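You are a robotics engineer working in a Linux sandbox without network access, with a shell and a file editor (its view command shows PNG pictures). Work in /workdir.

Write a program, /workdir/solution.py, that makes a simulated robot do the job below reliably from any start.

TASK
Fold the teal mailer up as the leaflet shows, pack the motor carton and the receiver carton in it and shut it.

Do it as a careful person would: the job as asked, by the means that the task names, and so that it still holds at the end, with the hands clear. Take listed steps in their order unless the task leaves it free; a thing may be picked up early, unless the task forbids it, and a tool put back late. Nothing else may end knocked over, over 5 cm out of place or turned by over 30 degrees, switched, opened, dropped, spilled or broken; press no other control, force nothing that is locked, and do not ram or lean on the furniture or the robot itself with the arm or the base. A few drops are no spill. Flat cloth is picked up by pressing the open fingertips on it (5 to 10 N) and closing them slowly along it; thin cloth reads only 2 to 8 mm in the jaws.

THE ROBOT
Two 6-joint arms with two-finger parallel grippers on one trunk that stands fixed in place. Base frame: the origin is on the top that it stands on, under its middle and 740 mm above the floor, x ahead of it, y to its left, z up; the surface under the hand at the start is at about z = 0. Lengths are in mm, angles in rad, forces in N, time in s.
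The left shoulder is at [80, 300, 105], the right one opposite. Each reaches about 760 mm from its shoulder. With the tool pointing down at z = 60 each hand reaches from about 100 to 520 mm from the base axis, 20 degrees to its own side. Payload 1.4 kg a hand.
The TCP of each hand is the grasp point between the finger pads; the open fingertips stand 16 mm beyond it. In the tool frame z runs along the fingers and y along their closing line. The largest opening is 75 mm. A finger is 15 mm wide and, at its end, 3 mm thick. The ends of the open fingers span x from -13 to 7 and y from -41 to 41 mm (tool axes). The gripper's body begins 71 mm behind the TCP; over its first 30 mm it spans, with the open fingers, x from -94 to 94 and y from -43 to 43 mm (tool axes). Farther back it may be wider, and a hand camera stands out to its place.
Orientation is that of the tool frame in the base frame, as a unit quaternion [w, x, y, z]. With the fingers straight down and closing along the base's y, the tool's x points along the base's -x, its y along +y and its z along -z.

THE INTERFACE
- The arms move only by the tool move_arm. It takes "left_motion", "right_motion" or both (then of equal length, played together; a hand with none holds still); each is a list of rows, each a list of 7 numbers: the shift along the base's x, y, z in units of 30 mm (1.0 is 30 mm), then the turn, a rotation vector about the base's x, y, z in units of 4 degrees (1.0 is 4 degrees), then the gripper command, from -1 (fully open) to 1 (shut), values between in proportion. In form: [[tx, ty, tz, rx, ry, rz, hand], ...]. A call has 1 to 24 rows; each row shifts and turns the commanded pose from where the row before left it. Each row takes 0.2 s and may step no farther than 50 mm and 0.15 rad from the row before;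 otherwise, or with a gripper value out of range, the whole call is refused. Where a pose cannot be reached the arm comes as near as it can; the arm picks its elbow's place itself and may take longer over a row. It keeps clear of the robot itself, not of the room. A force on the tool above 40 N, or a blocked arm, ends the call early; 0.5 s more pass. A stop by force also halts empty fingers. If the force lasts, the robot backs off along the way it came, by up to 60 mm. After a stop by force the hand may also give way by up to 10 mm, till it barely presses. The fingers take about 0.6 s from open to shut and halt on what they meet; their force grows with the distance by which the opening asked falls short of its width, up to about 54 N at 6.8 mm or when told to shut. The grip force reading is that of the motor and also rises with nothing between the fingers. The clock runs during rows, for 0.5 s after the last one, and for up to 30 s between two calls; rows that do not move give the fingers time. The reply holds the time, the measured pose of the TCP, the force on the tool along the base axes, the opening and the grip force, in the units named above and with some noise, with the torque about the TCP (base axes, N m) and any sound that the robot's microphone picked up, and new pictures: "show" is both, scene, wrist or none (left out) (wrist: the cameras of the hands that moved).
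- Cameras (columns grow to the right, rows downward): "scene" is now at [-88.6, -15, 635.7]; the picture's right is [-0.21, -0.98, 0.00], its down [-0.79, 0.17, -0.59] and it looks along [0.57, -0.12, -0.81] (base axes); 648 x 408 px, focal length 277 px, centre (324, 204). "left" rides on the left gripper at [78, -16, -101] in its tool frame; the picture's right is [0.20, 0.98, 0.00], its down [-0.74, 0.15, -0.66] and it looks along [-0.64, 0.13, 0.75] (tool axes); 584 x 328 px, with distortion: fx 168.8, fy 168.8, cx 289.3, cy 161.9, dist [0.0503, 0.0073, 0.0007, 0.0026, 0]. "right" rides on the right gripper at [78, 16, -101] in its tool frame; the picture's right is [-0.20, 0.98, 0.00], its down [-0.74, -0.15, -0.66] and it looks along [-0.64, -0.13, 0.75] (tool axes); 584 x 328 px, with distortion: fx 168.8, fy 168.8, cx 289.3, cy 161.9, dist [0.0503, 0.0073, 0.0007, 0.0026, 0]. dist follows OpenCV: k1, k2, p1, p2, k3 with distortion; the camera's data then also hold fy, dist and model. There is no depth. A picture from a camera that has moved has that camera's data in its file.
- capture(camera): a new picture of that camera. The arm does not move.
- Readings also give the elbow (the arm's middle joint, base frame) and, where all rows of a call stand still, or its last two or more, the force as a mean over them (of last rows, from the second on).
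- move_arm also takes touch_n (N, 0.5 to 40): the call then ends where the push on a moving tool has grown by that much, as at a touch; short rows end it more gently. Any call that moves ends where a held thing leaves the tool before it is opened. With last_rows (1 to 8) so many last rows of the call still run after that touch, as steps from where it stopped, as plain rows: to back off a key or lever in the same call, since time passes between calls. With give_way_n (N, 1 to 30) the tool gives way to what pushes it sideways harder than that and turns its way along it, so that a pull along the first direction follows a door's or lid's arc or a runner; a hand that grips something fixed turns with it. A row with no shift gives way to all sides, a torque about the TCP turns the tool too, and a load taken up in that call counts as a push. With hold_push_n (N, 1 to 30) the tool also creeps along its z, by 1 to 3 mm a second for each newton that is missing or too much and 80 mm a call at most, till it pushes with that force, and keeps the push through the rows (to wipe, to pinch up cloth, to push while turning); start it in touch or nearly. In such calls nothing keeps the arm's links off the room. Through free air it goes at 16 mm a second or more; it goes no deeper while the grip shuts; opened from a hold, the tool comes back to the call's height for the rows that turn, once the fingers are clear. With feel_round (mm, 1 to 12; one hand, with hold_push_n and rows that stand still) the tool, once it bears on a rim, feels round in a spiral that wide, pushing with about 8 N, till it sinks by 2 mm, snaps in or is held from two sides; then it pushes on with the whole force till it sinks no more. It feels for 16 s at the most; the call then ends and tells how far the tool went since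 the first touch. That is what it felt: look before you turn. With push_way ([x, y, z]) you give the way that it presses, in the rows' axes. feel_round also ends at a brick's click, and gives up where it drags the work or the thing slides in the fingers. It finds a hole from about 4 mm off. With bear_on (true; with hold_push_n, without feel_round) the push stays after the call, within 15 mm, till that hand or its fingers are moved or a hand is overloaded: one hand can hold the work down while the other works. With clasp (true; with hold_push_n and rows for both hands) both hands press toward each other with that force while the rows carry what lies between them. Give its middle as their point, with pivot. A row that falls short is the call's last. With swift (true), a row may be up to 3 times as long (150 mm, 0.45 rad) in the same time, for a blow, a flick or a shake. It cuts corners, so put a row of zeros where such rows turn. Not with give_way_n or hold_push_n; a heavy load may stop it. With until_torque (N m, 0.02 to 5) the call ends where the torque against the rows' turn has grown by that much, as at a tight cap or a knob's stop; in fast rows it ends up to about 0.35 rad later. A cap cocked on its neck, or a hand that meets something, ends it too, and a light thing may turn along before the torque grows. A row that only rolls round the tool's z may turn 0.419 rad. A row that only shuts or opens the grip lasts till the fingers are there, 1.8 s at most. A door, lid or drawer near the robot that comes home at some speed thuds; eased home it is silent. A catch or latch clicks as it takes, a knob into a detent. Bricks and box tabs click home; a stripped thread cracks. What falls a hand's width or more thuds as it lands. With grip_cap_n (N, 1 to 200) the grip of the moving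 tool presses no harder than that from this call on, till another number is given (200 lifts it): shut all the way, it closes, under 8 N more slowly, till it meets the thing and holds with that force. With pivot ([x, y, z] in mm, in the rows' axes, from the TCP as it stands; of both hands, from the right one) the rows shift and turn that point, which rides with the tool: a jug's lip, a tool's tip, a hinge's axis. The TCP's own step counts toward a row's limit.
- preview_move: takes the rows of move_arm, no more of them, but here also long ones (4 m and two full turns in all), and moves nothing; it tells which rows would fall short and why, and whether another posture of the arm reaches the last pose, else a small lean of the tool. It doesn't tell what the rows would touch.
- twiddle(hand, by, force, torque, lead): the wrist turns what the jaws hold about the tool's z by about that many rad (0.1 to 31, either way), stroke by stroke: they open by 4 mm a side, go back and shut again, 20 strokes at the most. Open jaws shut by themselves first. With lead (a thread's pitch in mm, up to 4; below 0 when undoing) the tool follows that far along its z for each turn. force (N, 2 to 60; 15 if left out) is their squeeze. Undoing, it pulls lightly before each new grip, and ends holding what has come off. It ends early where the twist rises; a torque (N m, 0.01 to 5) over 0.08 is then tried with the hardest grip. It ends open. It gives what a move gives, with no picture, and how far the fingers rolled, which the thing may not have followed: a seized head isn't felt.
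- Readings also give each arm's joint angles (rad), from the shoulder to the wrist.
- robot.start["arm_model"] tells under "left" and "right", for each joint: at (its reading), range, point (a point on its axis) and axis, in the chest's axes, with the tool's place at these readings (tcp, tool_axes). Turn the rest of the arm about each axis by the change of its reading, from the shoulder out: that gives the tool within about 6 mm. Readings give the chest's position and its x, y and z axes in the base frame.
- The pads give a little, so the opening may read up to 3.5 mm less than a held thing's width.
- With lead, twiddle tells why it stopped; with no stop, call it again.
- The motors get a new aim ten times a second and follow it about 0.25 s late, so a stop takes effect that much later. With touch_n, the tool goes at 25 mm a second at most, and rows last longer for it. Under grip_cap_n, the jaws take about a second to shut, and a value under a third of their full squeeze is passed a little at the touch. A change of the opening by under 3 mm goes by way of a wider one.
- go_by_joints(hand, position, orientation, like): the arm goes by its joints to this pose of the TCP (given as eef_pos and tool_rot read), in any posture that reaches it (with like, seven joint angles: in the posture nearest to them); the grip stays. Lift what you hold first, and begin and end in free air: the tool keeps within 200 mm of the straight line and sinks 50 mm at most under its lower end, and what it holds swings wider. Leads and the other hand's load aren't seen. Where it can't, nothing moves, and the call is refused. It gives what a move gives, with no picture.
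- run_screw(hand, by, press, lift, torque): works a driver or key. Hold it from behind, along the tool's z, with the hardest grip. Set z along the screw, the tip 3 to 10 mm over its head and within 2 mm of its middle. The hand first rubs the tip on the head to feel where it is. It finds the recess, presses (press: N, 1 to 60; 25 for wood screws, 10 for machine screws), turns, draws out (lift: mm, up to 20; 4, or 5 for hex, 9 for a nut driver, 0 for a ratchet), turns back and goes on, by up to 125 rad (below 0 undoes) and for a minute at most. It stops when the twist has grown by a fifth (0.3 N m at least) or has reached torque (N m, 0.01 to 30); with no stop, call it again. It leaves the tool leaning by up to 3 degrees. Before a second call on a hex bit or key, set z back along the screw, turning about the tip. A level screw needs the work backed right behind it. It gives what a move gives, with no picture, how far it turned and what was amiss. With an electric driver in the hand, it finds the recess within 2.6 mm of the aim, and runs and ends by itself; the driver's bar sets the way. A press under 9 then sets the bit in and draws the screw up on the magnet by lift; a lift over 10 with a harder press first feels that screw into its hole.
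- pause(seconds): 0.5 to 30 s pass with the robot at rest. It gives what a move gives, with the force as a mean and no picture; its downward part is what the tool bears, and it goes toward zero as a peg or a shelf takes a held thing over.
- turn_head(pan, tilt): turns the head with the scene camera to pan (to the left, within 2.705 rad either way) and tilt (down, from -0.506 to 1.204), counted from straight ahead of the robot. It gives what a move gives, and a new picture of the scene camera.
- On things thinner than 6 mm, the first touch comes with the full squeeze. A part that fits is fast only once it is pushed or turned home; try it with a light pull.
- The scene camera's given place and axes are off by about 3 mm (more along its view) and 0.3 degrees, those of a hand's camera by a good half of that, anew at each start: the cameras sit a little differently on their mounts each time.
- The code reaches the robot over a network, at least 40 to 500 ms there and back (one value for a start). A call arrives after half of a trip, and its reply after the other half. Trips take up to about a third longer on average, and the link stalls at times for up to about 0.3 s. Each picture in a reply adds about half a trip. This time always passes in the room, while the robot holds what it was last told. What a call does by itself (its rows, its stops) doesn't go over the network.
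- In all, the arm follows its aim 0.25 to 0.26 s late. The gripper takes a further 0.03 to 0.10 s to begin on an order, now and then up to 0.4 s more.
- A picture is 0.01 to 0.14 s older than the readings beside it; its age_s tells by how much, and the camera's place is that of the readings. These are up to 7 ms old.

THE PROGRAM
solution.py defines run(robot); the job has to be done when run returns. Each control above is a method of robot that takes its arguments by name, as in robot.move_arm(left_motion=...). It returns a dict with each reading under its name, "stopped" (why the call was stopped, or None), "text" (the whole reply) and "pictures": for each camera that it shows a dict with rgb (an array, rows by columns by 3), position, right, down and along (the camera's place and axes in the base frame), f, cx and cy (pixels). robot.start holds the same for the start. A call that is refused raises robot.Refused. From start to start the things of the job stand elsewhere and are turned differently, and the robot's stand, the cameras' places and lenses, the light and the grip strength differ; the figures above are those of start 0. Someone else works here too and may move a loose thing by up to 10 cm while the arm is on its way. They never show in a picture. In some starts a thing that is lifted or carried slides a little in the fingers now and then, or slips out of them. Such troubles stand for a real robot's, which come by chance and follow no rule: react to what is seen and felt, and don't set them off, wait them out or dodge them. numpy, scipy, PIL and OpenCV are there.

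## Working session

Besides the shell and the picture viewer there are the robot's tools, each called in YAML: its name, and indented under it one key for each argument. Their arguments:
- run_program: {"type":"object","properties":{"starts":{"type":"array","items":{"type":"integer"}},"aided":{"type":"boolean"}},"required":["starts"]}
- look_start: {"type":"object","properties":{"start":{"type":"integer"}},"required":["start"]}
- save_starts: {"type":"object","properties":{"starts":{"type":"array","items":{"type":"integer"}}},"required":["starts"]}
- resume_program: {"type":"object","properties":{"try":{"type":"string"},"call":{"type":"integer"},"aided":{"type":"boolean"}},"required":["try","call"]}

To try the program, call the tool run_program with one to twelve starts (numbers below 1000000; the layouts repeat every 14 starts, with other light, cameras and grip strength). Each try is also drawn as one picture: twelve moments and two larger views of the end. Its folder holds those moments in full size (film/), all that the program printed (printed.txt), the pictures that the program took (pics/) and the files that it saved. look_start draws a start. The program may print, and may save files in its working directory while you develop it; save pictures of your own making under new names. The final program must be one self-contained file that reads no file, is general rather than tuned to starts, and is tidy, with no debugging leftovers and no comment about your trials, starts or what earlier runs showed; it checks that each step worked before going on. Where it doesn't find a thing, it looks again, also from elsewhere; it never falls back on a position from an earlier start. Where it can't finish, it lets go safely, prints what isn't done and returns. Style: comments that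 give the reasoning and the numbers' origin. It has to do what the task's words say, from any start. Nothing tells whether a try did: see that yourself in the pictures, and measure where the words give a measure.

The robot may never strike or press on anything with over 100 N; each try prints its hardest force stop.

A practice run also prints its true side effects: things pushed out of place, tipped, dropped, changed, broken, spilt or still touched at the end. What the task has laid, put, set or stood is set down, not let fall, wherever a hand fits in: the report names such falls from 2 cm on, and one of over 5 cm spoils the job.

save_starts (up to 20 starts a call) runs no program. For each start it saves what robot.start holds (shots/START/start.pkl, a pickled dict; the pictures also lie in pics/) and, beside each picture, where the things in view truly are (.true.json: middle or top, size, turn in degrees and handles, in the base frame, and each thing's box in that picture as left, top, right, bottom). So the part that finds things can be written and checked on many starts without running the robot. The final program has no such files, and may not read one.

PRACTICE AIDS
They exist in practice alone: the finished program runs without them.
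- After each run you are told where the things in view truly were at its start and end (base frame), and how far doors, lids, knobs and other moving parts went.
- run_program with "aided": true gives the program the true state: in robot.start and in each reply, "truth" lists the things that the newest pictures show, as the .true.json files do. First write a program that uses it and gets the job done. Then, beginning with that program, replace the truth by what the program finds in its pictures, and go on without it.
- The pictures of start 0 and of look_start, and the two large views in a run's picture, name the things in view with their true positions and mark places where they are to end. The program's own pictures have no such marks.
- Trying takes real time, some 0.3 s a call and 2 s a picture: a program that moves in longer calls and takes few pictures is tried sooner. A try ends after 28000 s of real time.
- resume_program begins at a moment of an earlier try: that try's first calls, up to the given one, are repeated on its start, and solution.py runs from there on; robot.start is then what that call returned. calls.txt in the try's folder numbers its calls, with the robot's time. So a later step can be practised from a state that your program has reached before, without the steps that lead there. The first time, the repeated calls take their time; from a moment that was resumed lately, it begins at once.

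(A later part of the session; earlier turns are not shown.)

```bash
cd /workdir; ls; ls src src_080 dev; cat src_080/[a-g]_*.py | diff - solution.py && echo SAME; wc -l src_080/*.py; diff -r src_080 src | wc -l
```

```text
__pycache__
dev
pics
runs
shots
solution.py
src
src_070
src_072
src_079
src_080
start0
tmp
dev:
b.sh
base.py
c1.py
c2.py
c3.py
clr.py
col.py
devkit.py
dry.py
e1.py
e2.py
e3.py
e4.py
fake.py
flat.py
g1.py
g2.py
g3.py
g4.py
j1.py
kin.py
kit.py
l.sh
lay.py
lg.sh
m1.py
m2.py
m3.py
mk.sh
mont.py
n1.py
n2.py
n3.py
n4.py
n5.py
n6.py
n7.py
n8.py
n9.py
off.py
ops.py
q1.py
r1.py
r2.py
r3.py
rect.py
rs.py
sim.py
sub.py
t.py
t1.py
tr.py
tw.py
v.sh
v1.py
v10.py
v11.py
v12.py
v13.py
v14.py
v15.py
v16.py
v2.py
v3.py
v4.py
v5.py
v6.py
v7.py
v8.py
v9.py
v9h.py
vkit.py
w1.py
x1.py

src:
a_core.py
b_sight.py
c_eyes.py
d_job.py
e_cartons.py
f_fold.py
g_run.py

src_080:
a_core.py
b_sight.py
c_eyes.py
d_job.py
e_cartons.py
f_fold.py
g_run.py
SAME
  366 src_080/a_core.py
  359 src_080/b_sight.py
  119 src_080/c_eyes.py
  153 src_080/d_job.py
  135 src_080/e_cartons.py
  539 src_080/f_fold.py
   14 src_080/g_run.py
 1685 total
173
```

```bash
cd /workdir; diff -r -u src_080 src --exclude=__pycache__
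```

```text
diff -r -u '--exclude=__pycache__' src_080/a_core.py src/a_core.py
--- src_080/a_core.py	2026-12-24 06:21:27.960043096 +0000
+++ src/a_core.py	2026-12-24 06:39:56.070259725 +0000
@@ -14,6 +14,7 @@
 are measured in rectified pictures, and the creases' moments by the force that bends them. Hand
 postures are chosen with the arm model, for the most room to the joints' limits and the robot.
 """
+import contextlib
 import copy
 import re
 
@@ -313,6 +314,15 @@
             last.update({h: row[h][0] for h in row})
         return short
 
+    def anchor(self, h):
+        """A stop sets both commanded poses to those of that moment, from which the arms then relax
+        by millimetres. Rows are relative, so that error would stay in all later moves. Sending the
+        hand to the very pose that it has moves nothing and makes its command known again."""
+        self.command[h], now = self.read_pose(h), self.reading
+        with contextlib.suppress(self.robot.Refused):
+            self.take(self.robot.go_by_joints(hand=h, position=list(now[h + "_eef_pos"]), orientation=list(now[h + "_tool_rot"]),
+                                              like=list(now[h + "_joint angles"])))
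+
     def send(self, rows, options):
         """Plays the rows in one call and tells how many of them ran."""
         motion = {}
@@ -327,8 +337,8 @@
         for h in rows[0]:
             self.command[h], self.goal[h], self.heading[h] = rows[done - 1][h]
         if stopped or any("out of reach" in key for key in reply):
-            # A stop sets the commanded poses of both hands to the measured ones.
-            self.command = {h: self.read_pose(h) for h in HANDS}
+            for h in HANDS:
+                self.anchor(h)
             # Card between open fingers counts as held, and losing touch with it as a slip, so the
             # rows go on. Whether a carton is still there is told by the opening.
             if "left the tool" in reply["text"]:
diff -r -u '--exclude=__pycache__' src_080/c_eyes.py src/c_eyes.py
--- src_080/c_eyes.py	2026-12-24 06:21:27.959927646 +0000
+++ src/c_eyes.py	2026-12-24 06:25:34.458568408 +0000
@@ -110,10 +110,13 @@
         found, fits = polish([view], carton, state, dict(x=8, y=8, yaw=8), (14, 8, 4, 3))
         return found if fits[0] >= 16 and view.agreement(carton, carton.corners(found)) > 500 else None
 
-    def shows_inside(self, name, camera):
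-        """Whether a fifth of the carton or more is seen through the tray's opening."""
-        view = self.capture(camera, plan=True)
-        view.prepare(CARTONS[name], self.state)
-        rim = np.array([Frame(self.place(), "left").point((u, v, 61)) for u, v in ((47, 75), (-47, 75), (-47, -75), (47, -75))])
-        opening = cv2.fillConvexPoly(0 * view.coloured, view.pixels((rim - view.pose[0]) @ view.pose[1]).astype(np.int32), 1)
-        return (opening & view.coloured).sum() > 150
+    def packed(self, name):
+        """How far a carton in the tray lies to the left of the middle. None unless a fifth of its
+        top or more is seen through the tray's opening."""
+        carton, view, tray = CARTONS[name], self.capture("scene"), Frame(self.place(), "left")
+        view.prepare(carton, self.state)
+        (centre, axes), pixels = view.pose, np.argwhere(view.coloured)[:, ::-1]
+        rays = np.c_[(pixels - view.middle) / view.f, np.ones(len(pixels))] @ axes.T
+        at = lambda z: (centre + rays * (z - centre[2]) / rays[:, 2:] - tray.origin) @ tray.axes[:, :2]
+        top = at(CARD + carton.size[2])[(np.abs(at(61)) < (47, 75)).all(1)]
+        return np.percentile(top[:, 1], (2, 98)).mean() if len(top) > 150 else None
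diff -r -u '--exclude=__pycache__' src_080/e_cartons.py src/e_cartons.py
--- src_080/e_cartons.py	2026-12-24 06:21:27.960087526 +0000
+++ src/e_cartons.py	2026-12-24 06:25:51.241537822 +0000
@@ -105,6 +105,16 @@
     def nearer(self, carton):
         return "left" if carton["y"] > self.eyes["y"] else "right"
 
+    def over_tray(self, h, u, v, z, pitch=PACKING_PITCH):
+        """The hand with a carton's underside at a place in the mailer's frame, v counted to the left."""
+        twist = SIGN[h] * np.interp(abs(v), [100, 135], [0, 18])        # keeps the wide side off the lid's wing
+        return self.on_carton(self.frame("left").point((u, v, 0)), self.eyes["yaw"] + 180 + twist, pitch, z, self.hands.goal[h].width)
+
+    def leave_tray(self, h):
+        self.hands.go({h: self.over_tray(h, -45, 100 * SIGN[h], 90, 15)})
+        self.park()
+        self.look()
+
     def pack(self, name):
         """Packs a carton that lies on its shelf. One that does not is first put there."""
         H, carton = self.hands, self.find(name)
@@ -114,11 +124,7 @@
         if abs(askew) > 20 or np.hypot(carton["x"] - shelf[0], carton["y"] - shelf[1]) > 45:
             return self.shelve(h, name, carton)
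         self.pick(h, name, carton, cam + askew, PACKING_PITCH)
-
-        def at(u, v, z, pitch=PACKING_PITCH):
-            twist = side * np.interp(abs(v), [100, 135], [0, 18])       # keeps the wide side off the lid's wing
-            return self.on_carton(self.frame("left").point((u, v, 0)), self.eyes["yaw"] + 180 + twist, pitch, z, H.goal[h].width)
-
+        at = lambda u, v, z: self.over_tray(h, u, v, z)
         # The carton travels low and rises only beside the tray, whose walls are 64 mm high.
         H.go({h: H.line_to(h, at(-18, 138 * side, 14))}, step=22, rest=1)
         self.check_grip(h, name)
@@ -126,10 +132,24 @@
         H.go({h: [at(-14, 128 * side, 72), at(-10, 60 * side, 72), at(-4, BERTH[name], 72)]}, step=22, rest=1)
         self.check_grip(h, name)
         self.set_down(h, name, at(2, BERTH[name], CARD))
-        H.go({h: at(-45, 100 * side, 90, 15)})
-        self.park()
-        self.look()
+        self.leave_tray(h)
+
+    def draw_in(self, name, v):
+        """The shut fingertips press on a packed carton and slide it toward the middle."""
+        h = "left" if v > 0 else "right"
+        H, f, top, goal = self.hands, self.frame(h), CARD + CARTONS[name].size[2], abs(BERTH[name]) - 3
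+        at = lambda v, z, force=(0, 0, 0), u=-2: f.way((u, v, top + z), (180, 0, PACKING_PITCH), 0, force)
+        H.go({h: [self.over_tray(h, -45, 100 * SIGN[h], 90, 15), at(abs(v), 70, u=-14), at(abs(v), 25)]}, step=25)
+        H.go({h: [at(abs(v), 6), at(abs(v), 0, (0, 0, -3))]}, step=6, rest=1)
+        H.go({h: [at(abs(v) - 2, 0, (0, -1.2, -3)), at(goal, 0, (0, -1.2, -3))]}, step=3, rest=1)
+        H.go({h: [at(goal, 0), at(goal, 25), at(goal, 70, u=-14)]}, step=15)
+        self.leave_tray(h)
 
     def pack_all(self):
+        """The finger between the cartons pushes the first one outward. The wings come down 68 mm
+        from the middle, and a carton may yet slide by 12 mm while the tray is moved."""
+        packed = self.eyes.packed
+        for name in CARTONS:
+            self.until(f"packing the {name} carton", lambda: packed(name) is not None, lambda n: self.pack(name), 6)
         for name in CARTONS:
-            self.until(f"packing the {name} carton", lambda: self.eyes.shows_inside(name, "scene"), lambda n: self.pack(name), 6)
+            self.until("making room for the wings", lambda: abs(packed(name) or 0) < 34, lambda n: self.draw_in(name, packed(name)))
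diff -r -u '--exclude=__pycache__' src_080/f_fold.py src/f_fold.py
--- src_080/f_fold.py	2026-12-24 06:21:27.960145225 +0000
+++ src/f_fold.py	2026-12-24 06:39:56.070856846 +0000
@@ -457,41 +457,63 @@
         self.park(h)
         self.look({f"{h} wing": 90})
 
+    def press_side(self, h, force):
+        """Holds the tray down by the top of a side wall. Gives the way back."""
+        H, f = self.hands, self.frame(h)
+        at = lambda z, out=0, force=0: f.way((5, 78 + out, z), (180, 30, 15), 0, (0, 0, -force))
+        H.go({h: [at(85, 50), at(78, 9), at(69)]}, step=15, rest=1)
+        H.go({h: [at(62), at(62), at(62, 0, force)]}, step=3, rest=1)
+        return [at(64), at(78, 9), at(85, 50)]
+
     def lean_front(self):
         """Leans the front wall out as far as its ears allow, which leaves the tuck flap 8 mm more
         room. The right hand presses on its side wall, or the tray would tip instead."""
         self.hold_front("left", WING_STATION["right"])
-        H, f, g = self.hands, self.frame("right"), self.holding[1]
-        on_side = lambda z, out=0, force=0: f.way((5, 77 + out, z), (180, 30, 15), 0, (0, 0, -force))
-        H.go({"right": [on_side(85, 50), on_side(78, 9), on_side(69)]}, step=15, rest=1)
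-        H.go({"right": [on_side(62), on_side(62), on_side(62, 0, 8)]}, step=3, rest=1)
+        H, g, away = self.hands, self.holding[1], self.press_side("right", 8)
         H.go({"left": self.on_front(g, 79, 0, force=4)}, step=2, rest=3)
         H.go({"left": self.on_front(g, 82, 0)})
-        H.go({"right": [on_side(64), on_side(78, 9), on_side(85, 50)]}, step=15)
+        H.go({"right": away}, step=15)
         self.park("right")
         self.holding, self.eyes.state["front"] = ("left", g, 82), 82
         self.let_go()
 
+    def ajar(self):
+        """How far the lid has come down from upright."""
+        return self.eyes["lid"] + self.eyes["back"] - 90
+
+    def reopen(self, attempt):
+        """A lid that has sprung back stays too low for its flap to be bent in past the front wall.
+        The side of the shut fingers pushes on the flap's edge and takes the lid back past upright."""
+        H, f, start, end = self.hands, self.frame("right"), self.ajar(), -30 - 8 * attempt
+
+        def at(lid, before=0):
+            edge = fold((259, 10, CARD / 2), tuck=self.eyes["tuck"], lid=lid, back=90)
+            return f.way(edge + [-4 - before, 0, -14], (90, np.interp(lid, [-30, 45], [8, -20]), 20), 0)
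+
+        away = self.press_side("left", 16)
+        H.go({"right": [moved(at(start, 22), f.axes @ [0, 90, 30]), at(start, 22)]}, step=25)
+        H.go({"right": [at(lid) for lid in np.linspace(start, end, 9)]}, step=8, rest=5)
+        H.go({"right": [at(lid) for lid in np.linspace(end, 15, 5)] + [at(15, 25), moved(at(15, 25), f.axes @ [0, 120, 0])]}, step=15)
+        H.go({"left": away}, step=15)
+        self.park()
+        self.look({"lid": 0})
+
     def shut(self, attempt):
         """One finger lies on the tuck flap and one behind the lid. The flap is kept bent far enough
         to pass inside the front wall while the lid comes down; then the lid is pressed home."""
-        upright = self.eyes["lid"] < 15
-        if upright:
-            self.lean_front()
-        self.eyes.travel.update(lid=(-10, 95), tuck=(30, 95))
+        self.eyes.travel.update(lid=(-15, 95), tuck=(30, 95))
         H, f, flap, back = self.hands, self.frame("right"), min(self.eyes["tuck"], 75), self.eyes["back"]
-        ajar = 0 if upright else self.eyes["lid"] + back - 90       # where an earlier attempt has left the lid
+        ajar = self.ajar() if attempt else 0        # where an earlier attempt has left the lid
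         # The finger lies r from the flap's crease. The flap's edge clears the front wall if it is
         # bent by 98 degrees or more, and the soft wrist loses about 10 of `bent`. The hand lags
         # behind the lid so that its body clears the flap.
-        v, r, bent, lag, lift = 4, 38, 116, 20, 2
+        v, r, bent, lag, lift = 4, 26 if attempt else 38, 116, 20, 2
         normal = lambda a: np.array([-sind(a), 0, cosd(a)])
 
         def on_flap(a, lid=0, lean=0, behind=0, up=0, load=0.7):
             """The flap at a and the lid at `lid`; the hand leans forward by `lean`, and the rear
             finger stays `behind` the lid. The forces are those that the two creases take."""
-            if lid < ajar:
-                lid, lean = ajar, ajar - lag
+            lid, lean = max(lid, ajar), lean + max(0, ajar - lid)
             angles = dict(lid=lid, back=np.interp(a, [flap + 10, 95], [back, 91]))
             tip = fold((203.5 + r, v, -1.5 * max(cosd(a + lid - lean), 0)), tuck=a, **angles)
             R, (along, _, across) = spin(back=90 + lean), spin(**angles).T
@@ -512,7 +534,7 @@
 
         if ajar < 60:
             start = on_flap(flap, behind=18, up=30, load=0)
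-            H.go({"right": [moved(start, f.axes @ [ajar * out / 150, out, up]) for out, up in ((150, -30), (90, 0), (0, 0))]}, step=25)
+            H.go({"right": [moved(start, f.axes @ [0, out, up]) for out, up in ((150, -30), (90, 0), (0, 0))]}, step=25)
             H.go({"right": [on_flap(a, np.interp(a, [flap, 85], [0, 4]), np.interp(a, [70, 95], [0, 5 - lag]),
                                     np.interp(a, [flap, 100], [18, 12])) for a in np.linspace(flap, 94, 6)]}, step=8, rest=1)
             H.go({"right": [on_flap(96, 5, 5 - lag, 5), on_flap(bent - 8, 7, 7 - lag)]}, step=4, rest=1)
@@ -524,7 +546,7 @@
         H.go({"right": [on_lid(lid, 12, 60) for lid in (72, 78, 84, 90)] + [on_lid(90, 12, 60, 10)]}, step=5, rest=2)
         # The front finger then squeezes the front wall against the flap, which holds by friction.
         H.go({"right": [on_lid(90, 12, width, 10) for width in np.linspace(56, 95.5 - reach, 8)]}, step=5, rest=2)
-        H.go({"right": [on_lid(90, 12, 32, 6), on_lid(90, 12, 36, 6), on_lid(90, 12, 36, 0), on_lid(90, 12, 36, 0, 30)]}, step=6)
+        H.go({"right": [on_lid(90, 12, 96.5 - reach, 6)] + [on_lid(90, 12, 100.5 - reach, *eased) for eased in ((6, 0), (0, 0), (0, 30))]}, step=6)
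         H.go({"right": on_lid(90, 0, 60, 0, 100)})
         self.park()
         self.look({"lid": 90, "tuck": 90, "back": 90, "front": 90})
@@ -532,8 +554,15 @@
     def close_lid(self):
         """Steps 6 and 7 of the leaflet. The lid stays down only if its flap is inside the front wall."""
         eyes = self.eyes
+
+        def attempt(n):
+            if self.ajar() < 60:        # a lid that springs back freely stays at 45 to 50 degrees
+                self.until("opening the lid again", lambda: self.ajar() < 12, self.reopen)
+                for h in HANDS:
+                    self.until(f"folding the {h} wing", lambda: eyes[f"{h} wing"] > 84, lambda n: self.wing(h, n))
+                self.lean_front()
+            self.shut(n)
+
         self.bring_to(LID_STATION)
         self.until("folding the tuck flap", lambda: eyes["tuck"] > 45, self.tuck_flap)
-        for h in HANDS:
-            self.until(f"folding the {h} wing", lambda: eyes[f"{h} wing"] > 84, lambda n: self.wing(h, n))
-        self.until("shutting the lid", lambda: eyes["lid"] + eyes["back"] > 175, self.shut)
+        self.until("shutting the lid", lambda: self.ajar() > 85, attempt)
```

```bash
cd /workdir; cat src/a_core.py
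```

```text
"""Folds the teal mailer as its leaflet shows, packs both cartons in it and shuts it.

The order is the leaflet's: front and back walls, ears, outer walls, inner walls into their slots;
then the cartons; then tuck flap, wings and lid. Three things shape the program:

- The joints are soft and their readings are off by degrees, while the card is 3 mm thick. So the
  arms are first calibrated on pictures of the flat blank, and every command allows for the give.
- A crease springs back and the mailer weighs next to nothing. So each panel is bent far past its
  final angle while a second finger or the other hand takes the reaction.
- A model of the blank with all its creases is fitted to the pictures after every step. A step
  counts as done only when the pictures (or the click of the tabs) say so; otherwise it is repeated.

Lengths are in mm, forces in N and angles in degrees, except where rad is stated. Sizes of things
are measured in rectified pictures, and the creases' moments by the force that bends them. Hand
postures are chosen with the arm model, for the most room to the joints' limits and the robot.
"""
import contextlib
import copy
import re

import cv2
import numpy as np
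from scipy.ndimage import map_coordinates
from scipy.spatial.distance import cdist
from scipy.spatial.transform import Rotation

HANDS = ("left", "right")
OTHER = {"left": "right", "right": "left"}
SIGN = {"left": 1, "right": -1}
UP = np.array([0.0, 0.0, 1.0])


class GiveUp(Exception):
    """A step could not be completed."""


class Setback(GiveUp):
    """One attempt at a step went wrong."""


# --------------------------------------------------------------------------- geometry

def unit(v):
    v = np.asarray(v, float)
    return v / np.linalg.norm(v)


def turn(v):
    """Rotation matrix of a rotation vector (rad)."""
    x, y, z = v
    a = np.sqrt(x * x + y * y + z * z)
    K = np.array([[0, -z, y], [z, 0, -x], [-y, x, 0]], float)
    if a < 1e-9:
        return np.eye(3) + K
    return np.eye(3) + np.sin(a) / a * K + (1 - np.cos(a)) / a ** 2 * K @ K


def turn_deg(axis, angle):
    return turn(np.asarray(axis, float) * np.radians(angle))


def turn_between(A, B):
    """Rotation vector that takes the axes A to the axes B."""
    return Rotation.from_matrix(B @ A.T).as_rotvec()


def shift_between(a, b):
    """Shift and turn from one pose (place, axes) to another."""
    return np.r_[b[0] - a[0], turn_between(a[1], b[1])]


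def orthonormal(M):
    U, _, V = np.linalg.svd(M)
    return U @ V


def sind(a):
    return np.sin(np.radians(a))


def cosd(a):
    return np.cos(np.radians(a))


def wrap(a):
    return (a + 180) % 360 - 180


def attitude(cam, roll=0, pitch=0):
    """Tool axes for a hand that points down.

    cam is the bearing of the hand's camera side (the tool's x, the straight side of the fingers).
    pitch leans the hand's top toward that side; roll then leans it toward the bearing cam - 90.
    The closing line stays in the upright plane square to cam.
    """
    down = np.diag([1.0, -1.0, -1.0])
    return turn_deg(UP, cam) @ turn_deg([1, 0, 0], roll) @ turn_deg([0, 1, 0], pitch) @ down


class Way:
    """A way point: the place midway between the fingertips, the tool's axes, the opening, and the
    force that the tips are to press with. What is None stays as it was."""

    def __init__(self, tip=None, R=None, width=None, force=None):
        self.tip = None if tip is None else np.asarray(tip, float)
        self.R = R
        self.width = width
        self.force = None if force is None else np.asarray(force, float)

    def after(self, last):
        pick = lambda a, b: b if a is None else a
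        return Way(pick(self.tip, last.tip), pick(self.R, last.R),
                   pick(self.width, last.width), pick(self.force, last.force))


# --------------------------------------------------------------------------- arms

TIP = 16.0                      # fingertips beyond the TCP
OPEN = 75.0
JOINTS = [0, 1, 3, 4, 5, 6]     # the third of the seven readings is a dummy
# Joint stiffness (N m/rad) and the lag that friction causes (rad), both from the difference
# between commanded and measured joint angles under known loads and in free motion.
STIFFNESS = np.array([80.0, 80.0, 80.0, 10.0, 10.0, 10.0])
FRICTION_LAG = np.radians([0.25, 0.6, 0.65, 0.65, 0.5, 0.3])


class Arm:
    """One arm's kinematics, in terms of its joint readings."""

    def __init__(self, model, chest):
        self.at = np.array(model["at"])[JOINTS]
        self.limits = np.array(model["range"])[JOINTS]
        self.points = np.array(model["point"])[JOINTS] + chest
        self.axes = np.array([unit(a) for a in np.array(model["axis"])[JOINTS]])
        self.tcp = np.array(model["tcp"]) + chest
        self.R = orthonormal(np.array(model["tool_axes"]).T)
        self.usual = self.solve(np.array([280, 220 * np.sign(self.points[0, 1]), 50]), attitude(180), self.at)[0]
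        self.usual_place = self.pose(self.usual)[0]

    def corrected(self, errors):
        """The arm as it truly is. The errors are six joint offsets (degrees), how far the TCP is off
        in a usual posture (mm), and the tilt of the whole arm about x and y (degrees)."""
        arm, tilt = copy.copy(self), turn(np.radians([*errors[9:], 0]))
        arm.at = self.at - np.radians(errors[:6])
        shift = self.usual_place + errors[6:9] - tilt @ arm.pose(self.usual)[0]
        arm.points, arm.tcp = self.points @ tilt.T + shift, tilt @ self.tcp + shift
        arm.axes, arm.R = self.axes @ tilt.T, tilt @ self.R
        return arm

    def chain(self, q):
        """TCP, tool axes, and each joint's point and axis at the joint angles q."""
        R, t = np.eye(3), np.zeros(3)
        points, axes = np.empty((6, 3)), np.empty((6, 3))
        for i in range(6):
            points[i], axes[i] = R @ self.points[i] + t, R @ self.axes[i]
            R = R @ turn(self.axes[i] * (q[i] - self.at[i]))
            t = points[i] - R @ self.points[i]
        return R @ self.tcp + t, R @ self.R, points, axes

    def pose(self, q):
        return self.chain(q)[:2]

    def solve(self, p, R, q, margin=None):
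        """Joint angles for a TCP pose, starting from q, and the error left (mm; 150 mm a rad).
        With a margin the readings stay that far within their limits; where a limit is in the way,
        the fingertips keep their place and the tool leans instead."""
        q = np.array(q, float)
        low, high = (-np.inf, np.inf) if margin is None else self.limits.T + [[margin], [-margin]]
        for _ in range(50):
            now, R_now, points, axes = self.chain(q)
            tip = now + TIP * R_now[:, 2]
            error = np.r_[p + TIP * R[:, 2] - tip, 150 * turn_between(R_now, R)]
            J = np.vstack([np.cross(axes, tip - points).T, 150 * axes.T])
            step = np.linalg.solve(J.T @ J + 25 * np.eye(6), J.T @ error)
            blocked = ((q <= low) & (step < 0)) | ((q >= high) & (step > 0))
            if blocked.any():
                weight = np.array([1, 1, 1, 0.15, 0.15, 0.15])
                J = J * weight[:, None] * ~blocked
                step = np.linalg.solve(J.T @ J + 25 * np.eye(6), J.T @ (error * weight))
            if np.abs(step).max() < 5e-5:
                break
            q = np.clip(q + step * min(1, 0.4 / np.abs(step).max()), low, high)
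        return q, np.linalg.norm(error)

    def levers(self, q):
        """Joint torque (N m) for each newton at the fingertips: 6 x 3."""
        p, R, points, axes = self.chain(q)
        return np.cross(axes, p + TIP * R[:, 2] - points) / 1000


class Hands:
    """Moves the fingertips along way points in true coordinates.

    The joints are soft, so each row's command is the wanted posture plus what friction and the
    wanted contact force will take away from it.
    """

    def __init__(self, robot):
        self.robot = robot
        self.reading = dict(robot.start)
        chest = np.array(self.reading["chest position"])
        self.model = {h: Arm(robot.start["arm_model"][h], chest) for h in HANDS}   # as the controller has it
        self.arm = dict(self.model)                                                # as calibrated
        self.command = {h: self.read_pose(h) for h in HANDS}
        self.clicks = 0
        self.heading = {h: np.zeros(6) for h in HANDS}      # each joint's last direction, -1 to 1
        self.goal = {h: Way(self.tip(h), self.pose(h)[1], OPEN, np.zeros(3)) for h in HANDS}

    def correct(self, h, errors):
        """Takes on a calibration; the hand stays where it is."""
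        self.arm[h] = self.model[h].corrected(errors)
        self.goal[h] = Way(self.tip(h), self.pose(h)[1], self.goal[h].width, np.zeros(3))

    def joints(self, h):
        return np.array(self.reading[h + "_joint angles"])[JOINTS]

    def read_pose(self, h):
        w, x, y, z = self.reading[h + "_tool_rot"]
        return np.array(self.reading[h + "_eef_pos"]), Rotation.from_quat([x, y, z, w]).as_matrix()

    def fine_joints(self, h):
        """The pose reading has more digits than the joint readings."""
        return self.model[h].solve(*self.read_pose(h), self.joints(h))[0]

    def pose(self, h):
        return self.arm[h].pose(self.fine_joints(h))

    def tip(self, h):
        p, R = self.pose(h)
        return p + TIP * R[:, 2]

    def width(self, h):
        return self.reading[h + "_width"]

    def take(self, reply):
        """Keeps a reply's readings and counts the clicks that it reports."""
        self.reading.update(reply)
        self.clicks += len(re.findall(r"heard:.*click", reply["text"]))
        return reply

    def arc_to(self, h, way, wide):
        """Way points that swing round the arm's first axis to `way`, at least so wide in the
        middle. The hand turns the way round that its last joint allows."""
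        foot = self.arm[h].points[0] * [1, 1, 0]

        def polar(way):
            x, y, z = way.tip - foot
            bearing = np.degrees(np.arctan2(y, x))
            R = turn_deg(UP, -bearing) @ way.R
            lean = unit(np.cross(R[:, 2], UP) + [1e-9, 0, 0]) * np.arccos(np.clip(-R[2, 2], -1, 1))
            back = -turn(-lean) @ R[:, 0]
            return np.array([bearing, np.hypot(x, y), z, np.degrees(np.arctan2(back[1], back[0])), *lean])

        first, last, ways = polar(self.goal[h]), polar(way), []
        for k in np.linspace(0, 1, 9)[1:-1]:
            bearing, radius, z, twist, *lean = first + k * (last - first)
            radius += max(0, wide - radius) * min(1, 1.5 * np.sin(np.pi * k))
            about = turn_deg(UP, bearing)
            ways.append(Way(foot + about @ [radius, 0, z], about @ turn(lean) @ attitude(180 + twist), way.width))
        return ways + [way]

    def line_to(self, h, way):
        """Way points on the straight line to `way`."""
        last = self.goal[h]
        return [Way(last.tip + k * (way.tip - last.tip), turn(k * turn_between(last.R, way.R)) @ last.R, way.width)
                for k in np.linspace(0, 1, 9)[1:]]

    def plan(self, h, ways, step):
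        """Cuts the way into rows of at most `step` mm, 0.115 rad and 4 N. Each row is (commanded
        pose, goal, joint headings)."""
        arm, last, heading = self.arm[h], self.goal[h], self.heading[h]
        q = arm.solve(last.tip - TIP * last.R[:, 2], last.R, self.joints(h), 0.02)[0]
        rows = []
        for way in ways:
            way = way.after(last)
            spin = turn_between(last.R, way.R)
            count = int(np.ceil(max(1e-6, np.linalg.norm(way.tip - last.tip) / step,
                                    np.linalg.norm(spin) / min(0.115, 0.012 * step),
                                    np.linalg.norm(way.force - last.force) / 4)))
            for k in np.arange(1, count + 1) / count:
                goal = Way(last.tip + k * (way.tip - last.tip), turn(k * spin) @ last.R, way.width,
                           last.force + k * (way.force - last.force))
                before = q
                q = arm.solve(goal.tip - TIP * goal.R[:, 2], goal.R, q, 0.02)[0]
                heading = np.clip(heading + (q - before) / np.radians(0.05), -1, 1)
                aim = q + heading * FRICTION_LAG + arm.levers(q) @ goal.force / STIFFNESS
                aim = np.clip(aim, arm.limits[:, 0] + 0.003, arm.limits[:, 1] - 0.003)
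                rows.append((self.model[h].pose(aim), goal, heading))
            last = way
        return rows

    def go(self, moves, step=35, rest=0, **options):
        """moves maps each hand to a way point or a list of them; step is mm a row (0.2 s)."""
        plans = {h: self.plan(h, w if isinstance(w, list) else [w], step) for h, w in moves.items()}
        rows = [{h: plan[min(i, len(plan) - 1)] for h, plan in plans.items()}
                for i in range(max(map(len, plans.values())) + rest)]
        idle = {h: (self.command[h], self.goal[h], self.heading[h]) for h in HANDS if h not in moves}
        while rows:
            # A stop takes the pressure off a hand that only holds; it is put back with the next rows.
            restored = {h: row for h, row in idle.items() if self.command[h] is not row[0]}
            rows = self.split([{**restored, **row} for row in rows])
            rows = rows[self.send(rows[:24], options):]

    def split(self, rows):
        """The interface allows 50 mm and 0.15 rad a row; longer ones are cut up."""
        short, last = [], dict(self.command)
        for row in rows:
            steps = {h: shift_between(last[h], row[h][0]) for h in row}
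            parts = int(np.ceil(max(max(np.linalg.norm(s[:3]) / 49, np.linalg.norm(s[3:]) / 0.147, 1e-6)
                                    for s in steps.values())))
            for k in np.arange(1, parts + 1) / parts:
                short.append({h: ((last[h][0] + k * s[:3], turn(k * s[3:]) @ last[h][1]), *row[h][1:])
                              for h, s in steps.items()})
            last.update({h: row[h][0] for h in row})
        return short

    def anchor(self, h):
        """A stop sets both commanded poses to those of that moment, from which the arms then relax
        by millimetres. Rows are relative, so that error would stay in all later moves. Sending the
        hand to the very pose that it has moves nothing and makes its command known again."""
        self.command[h], now = self.read_pose(h), self.reading
        with contextlib.suppress(self.robot.Refused):
            self.take(self.robot.go_by_joints(hand=h, position=list(now[h + "_eef_pos"]), orientation=list(now[h + "_tool_rot"]),
                                              like=list(now[h + "_joint angles"])))

    def send(self, rows, options):
        """Plays the rows in one call and tells how many of them ran."""
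        motion = {}
        for h in rows[0]:
            poses = [self.command[h]] + [row[h][0] for row in rows]
            steps = [shift_between(a, b) for a, b in zip(poses, poses[1:])]
            motion[h + "_motion"] = [[*map(float, s[:3] / 30), *map(float, np.degrees(s[3:]) / 4),
                                      float(1 - 2 * row[h][1].width / OPEN)] for s, row in zip(steps, rows)]
        reply = self.take(self.robot.move_arm(**motion, **options))
        stopped = re.search(r"stopped in row (\d+)", reply["text"])
        done = int(stopped.group(1)) if stopped else len(rows)
        for h in rows[0]:
            self.command[h], self.goal[h], self.heading[h] = rows[done - 1][h]
        if stopped or any("out of reach" in key for key in reply):
            for h in HANDS:
                self.anchor(h)
            # Card between open fingers counts as held, and losing touch with it as a slip, so the
            # rows go on. Whether a carton is still there is told by the opening.
            if "left the tool" in reply["text"]:
                return done - 1
            for h in HANDS:
                self.heading[h] = np.zeros(6)
                self.goal[h] = Way(self.tip(h), self.pose(h)[1], self.goal[h].width, np.zeros(3))
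            raise Setback(reply["stopped"] or "a pose was out of reach")
        return done


class Frame:
    """The mailer's frame as one hand sees it: origin under the middle of the base, u toward the
    lid, v toward that hand's own side, z up. Both hands can so share one description of a move."""

    def __init__(self, place, hand):
        self.origin = np.array([place[0], place[1], 0.0])
        self.yaw, self.sign = place[2], SIGN[hand]
        self.axes = turn_deg(UP, self.yaw) @ np.diag([1.0, self.sign, 1.0])

    def point(self, p):
        return self.origin + self.axes @ np.asarray(p, float)

    def local(self, p):
        return self.axes.T @ (p - self.origin)

    def way(self, p, pose, width, force=(0, 0, 0), finger=None):
        """pose is (cam, roll, pitch) or the tool's axes. With finger, p is the tip of the finger
        that lies toward that direction."""
        R = attitude(*pose) if len(np.shape(pose)) == 1 else pose
        R = self.axes @ R @ np.diag([1.0, self.sign, 1.0])
        tip = self.point(p)
        if finger is not None:
            tip = tip - np.sign(R[:, 1] @ self.axes @ finger) * width / 2 * R[:, 1]
        return Way(tip, R, width, self.axes @ np.asarray(force, float))
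```

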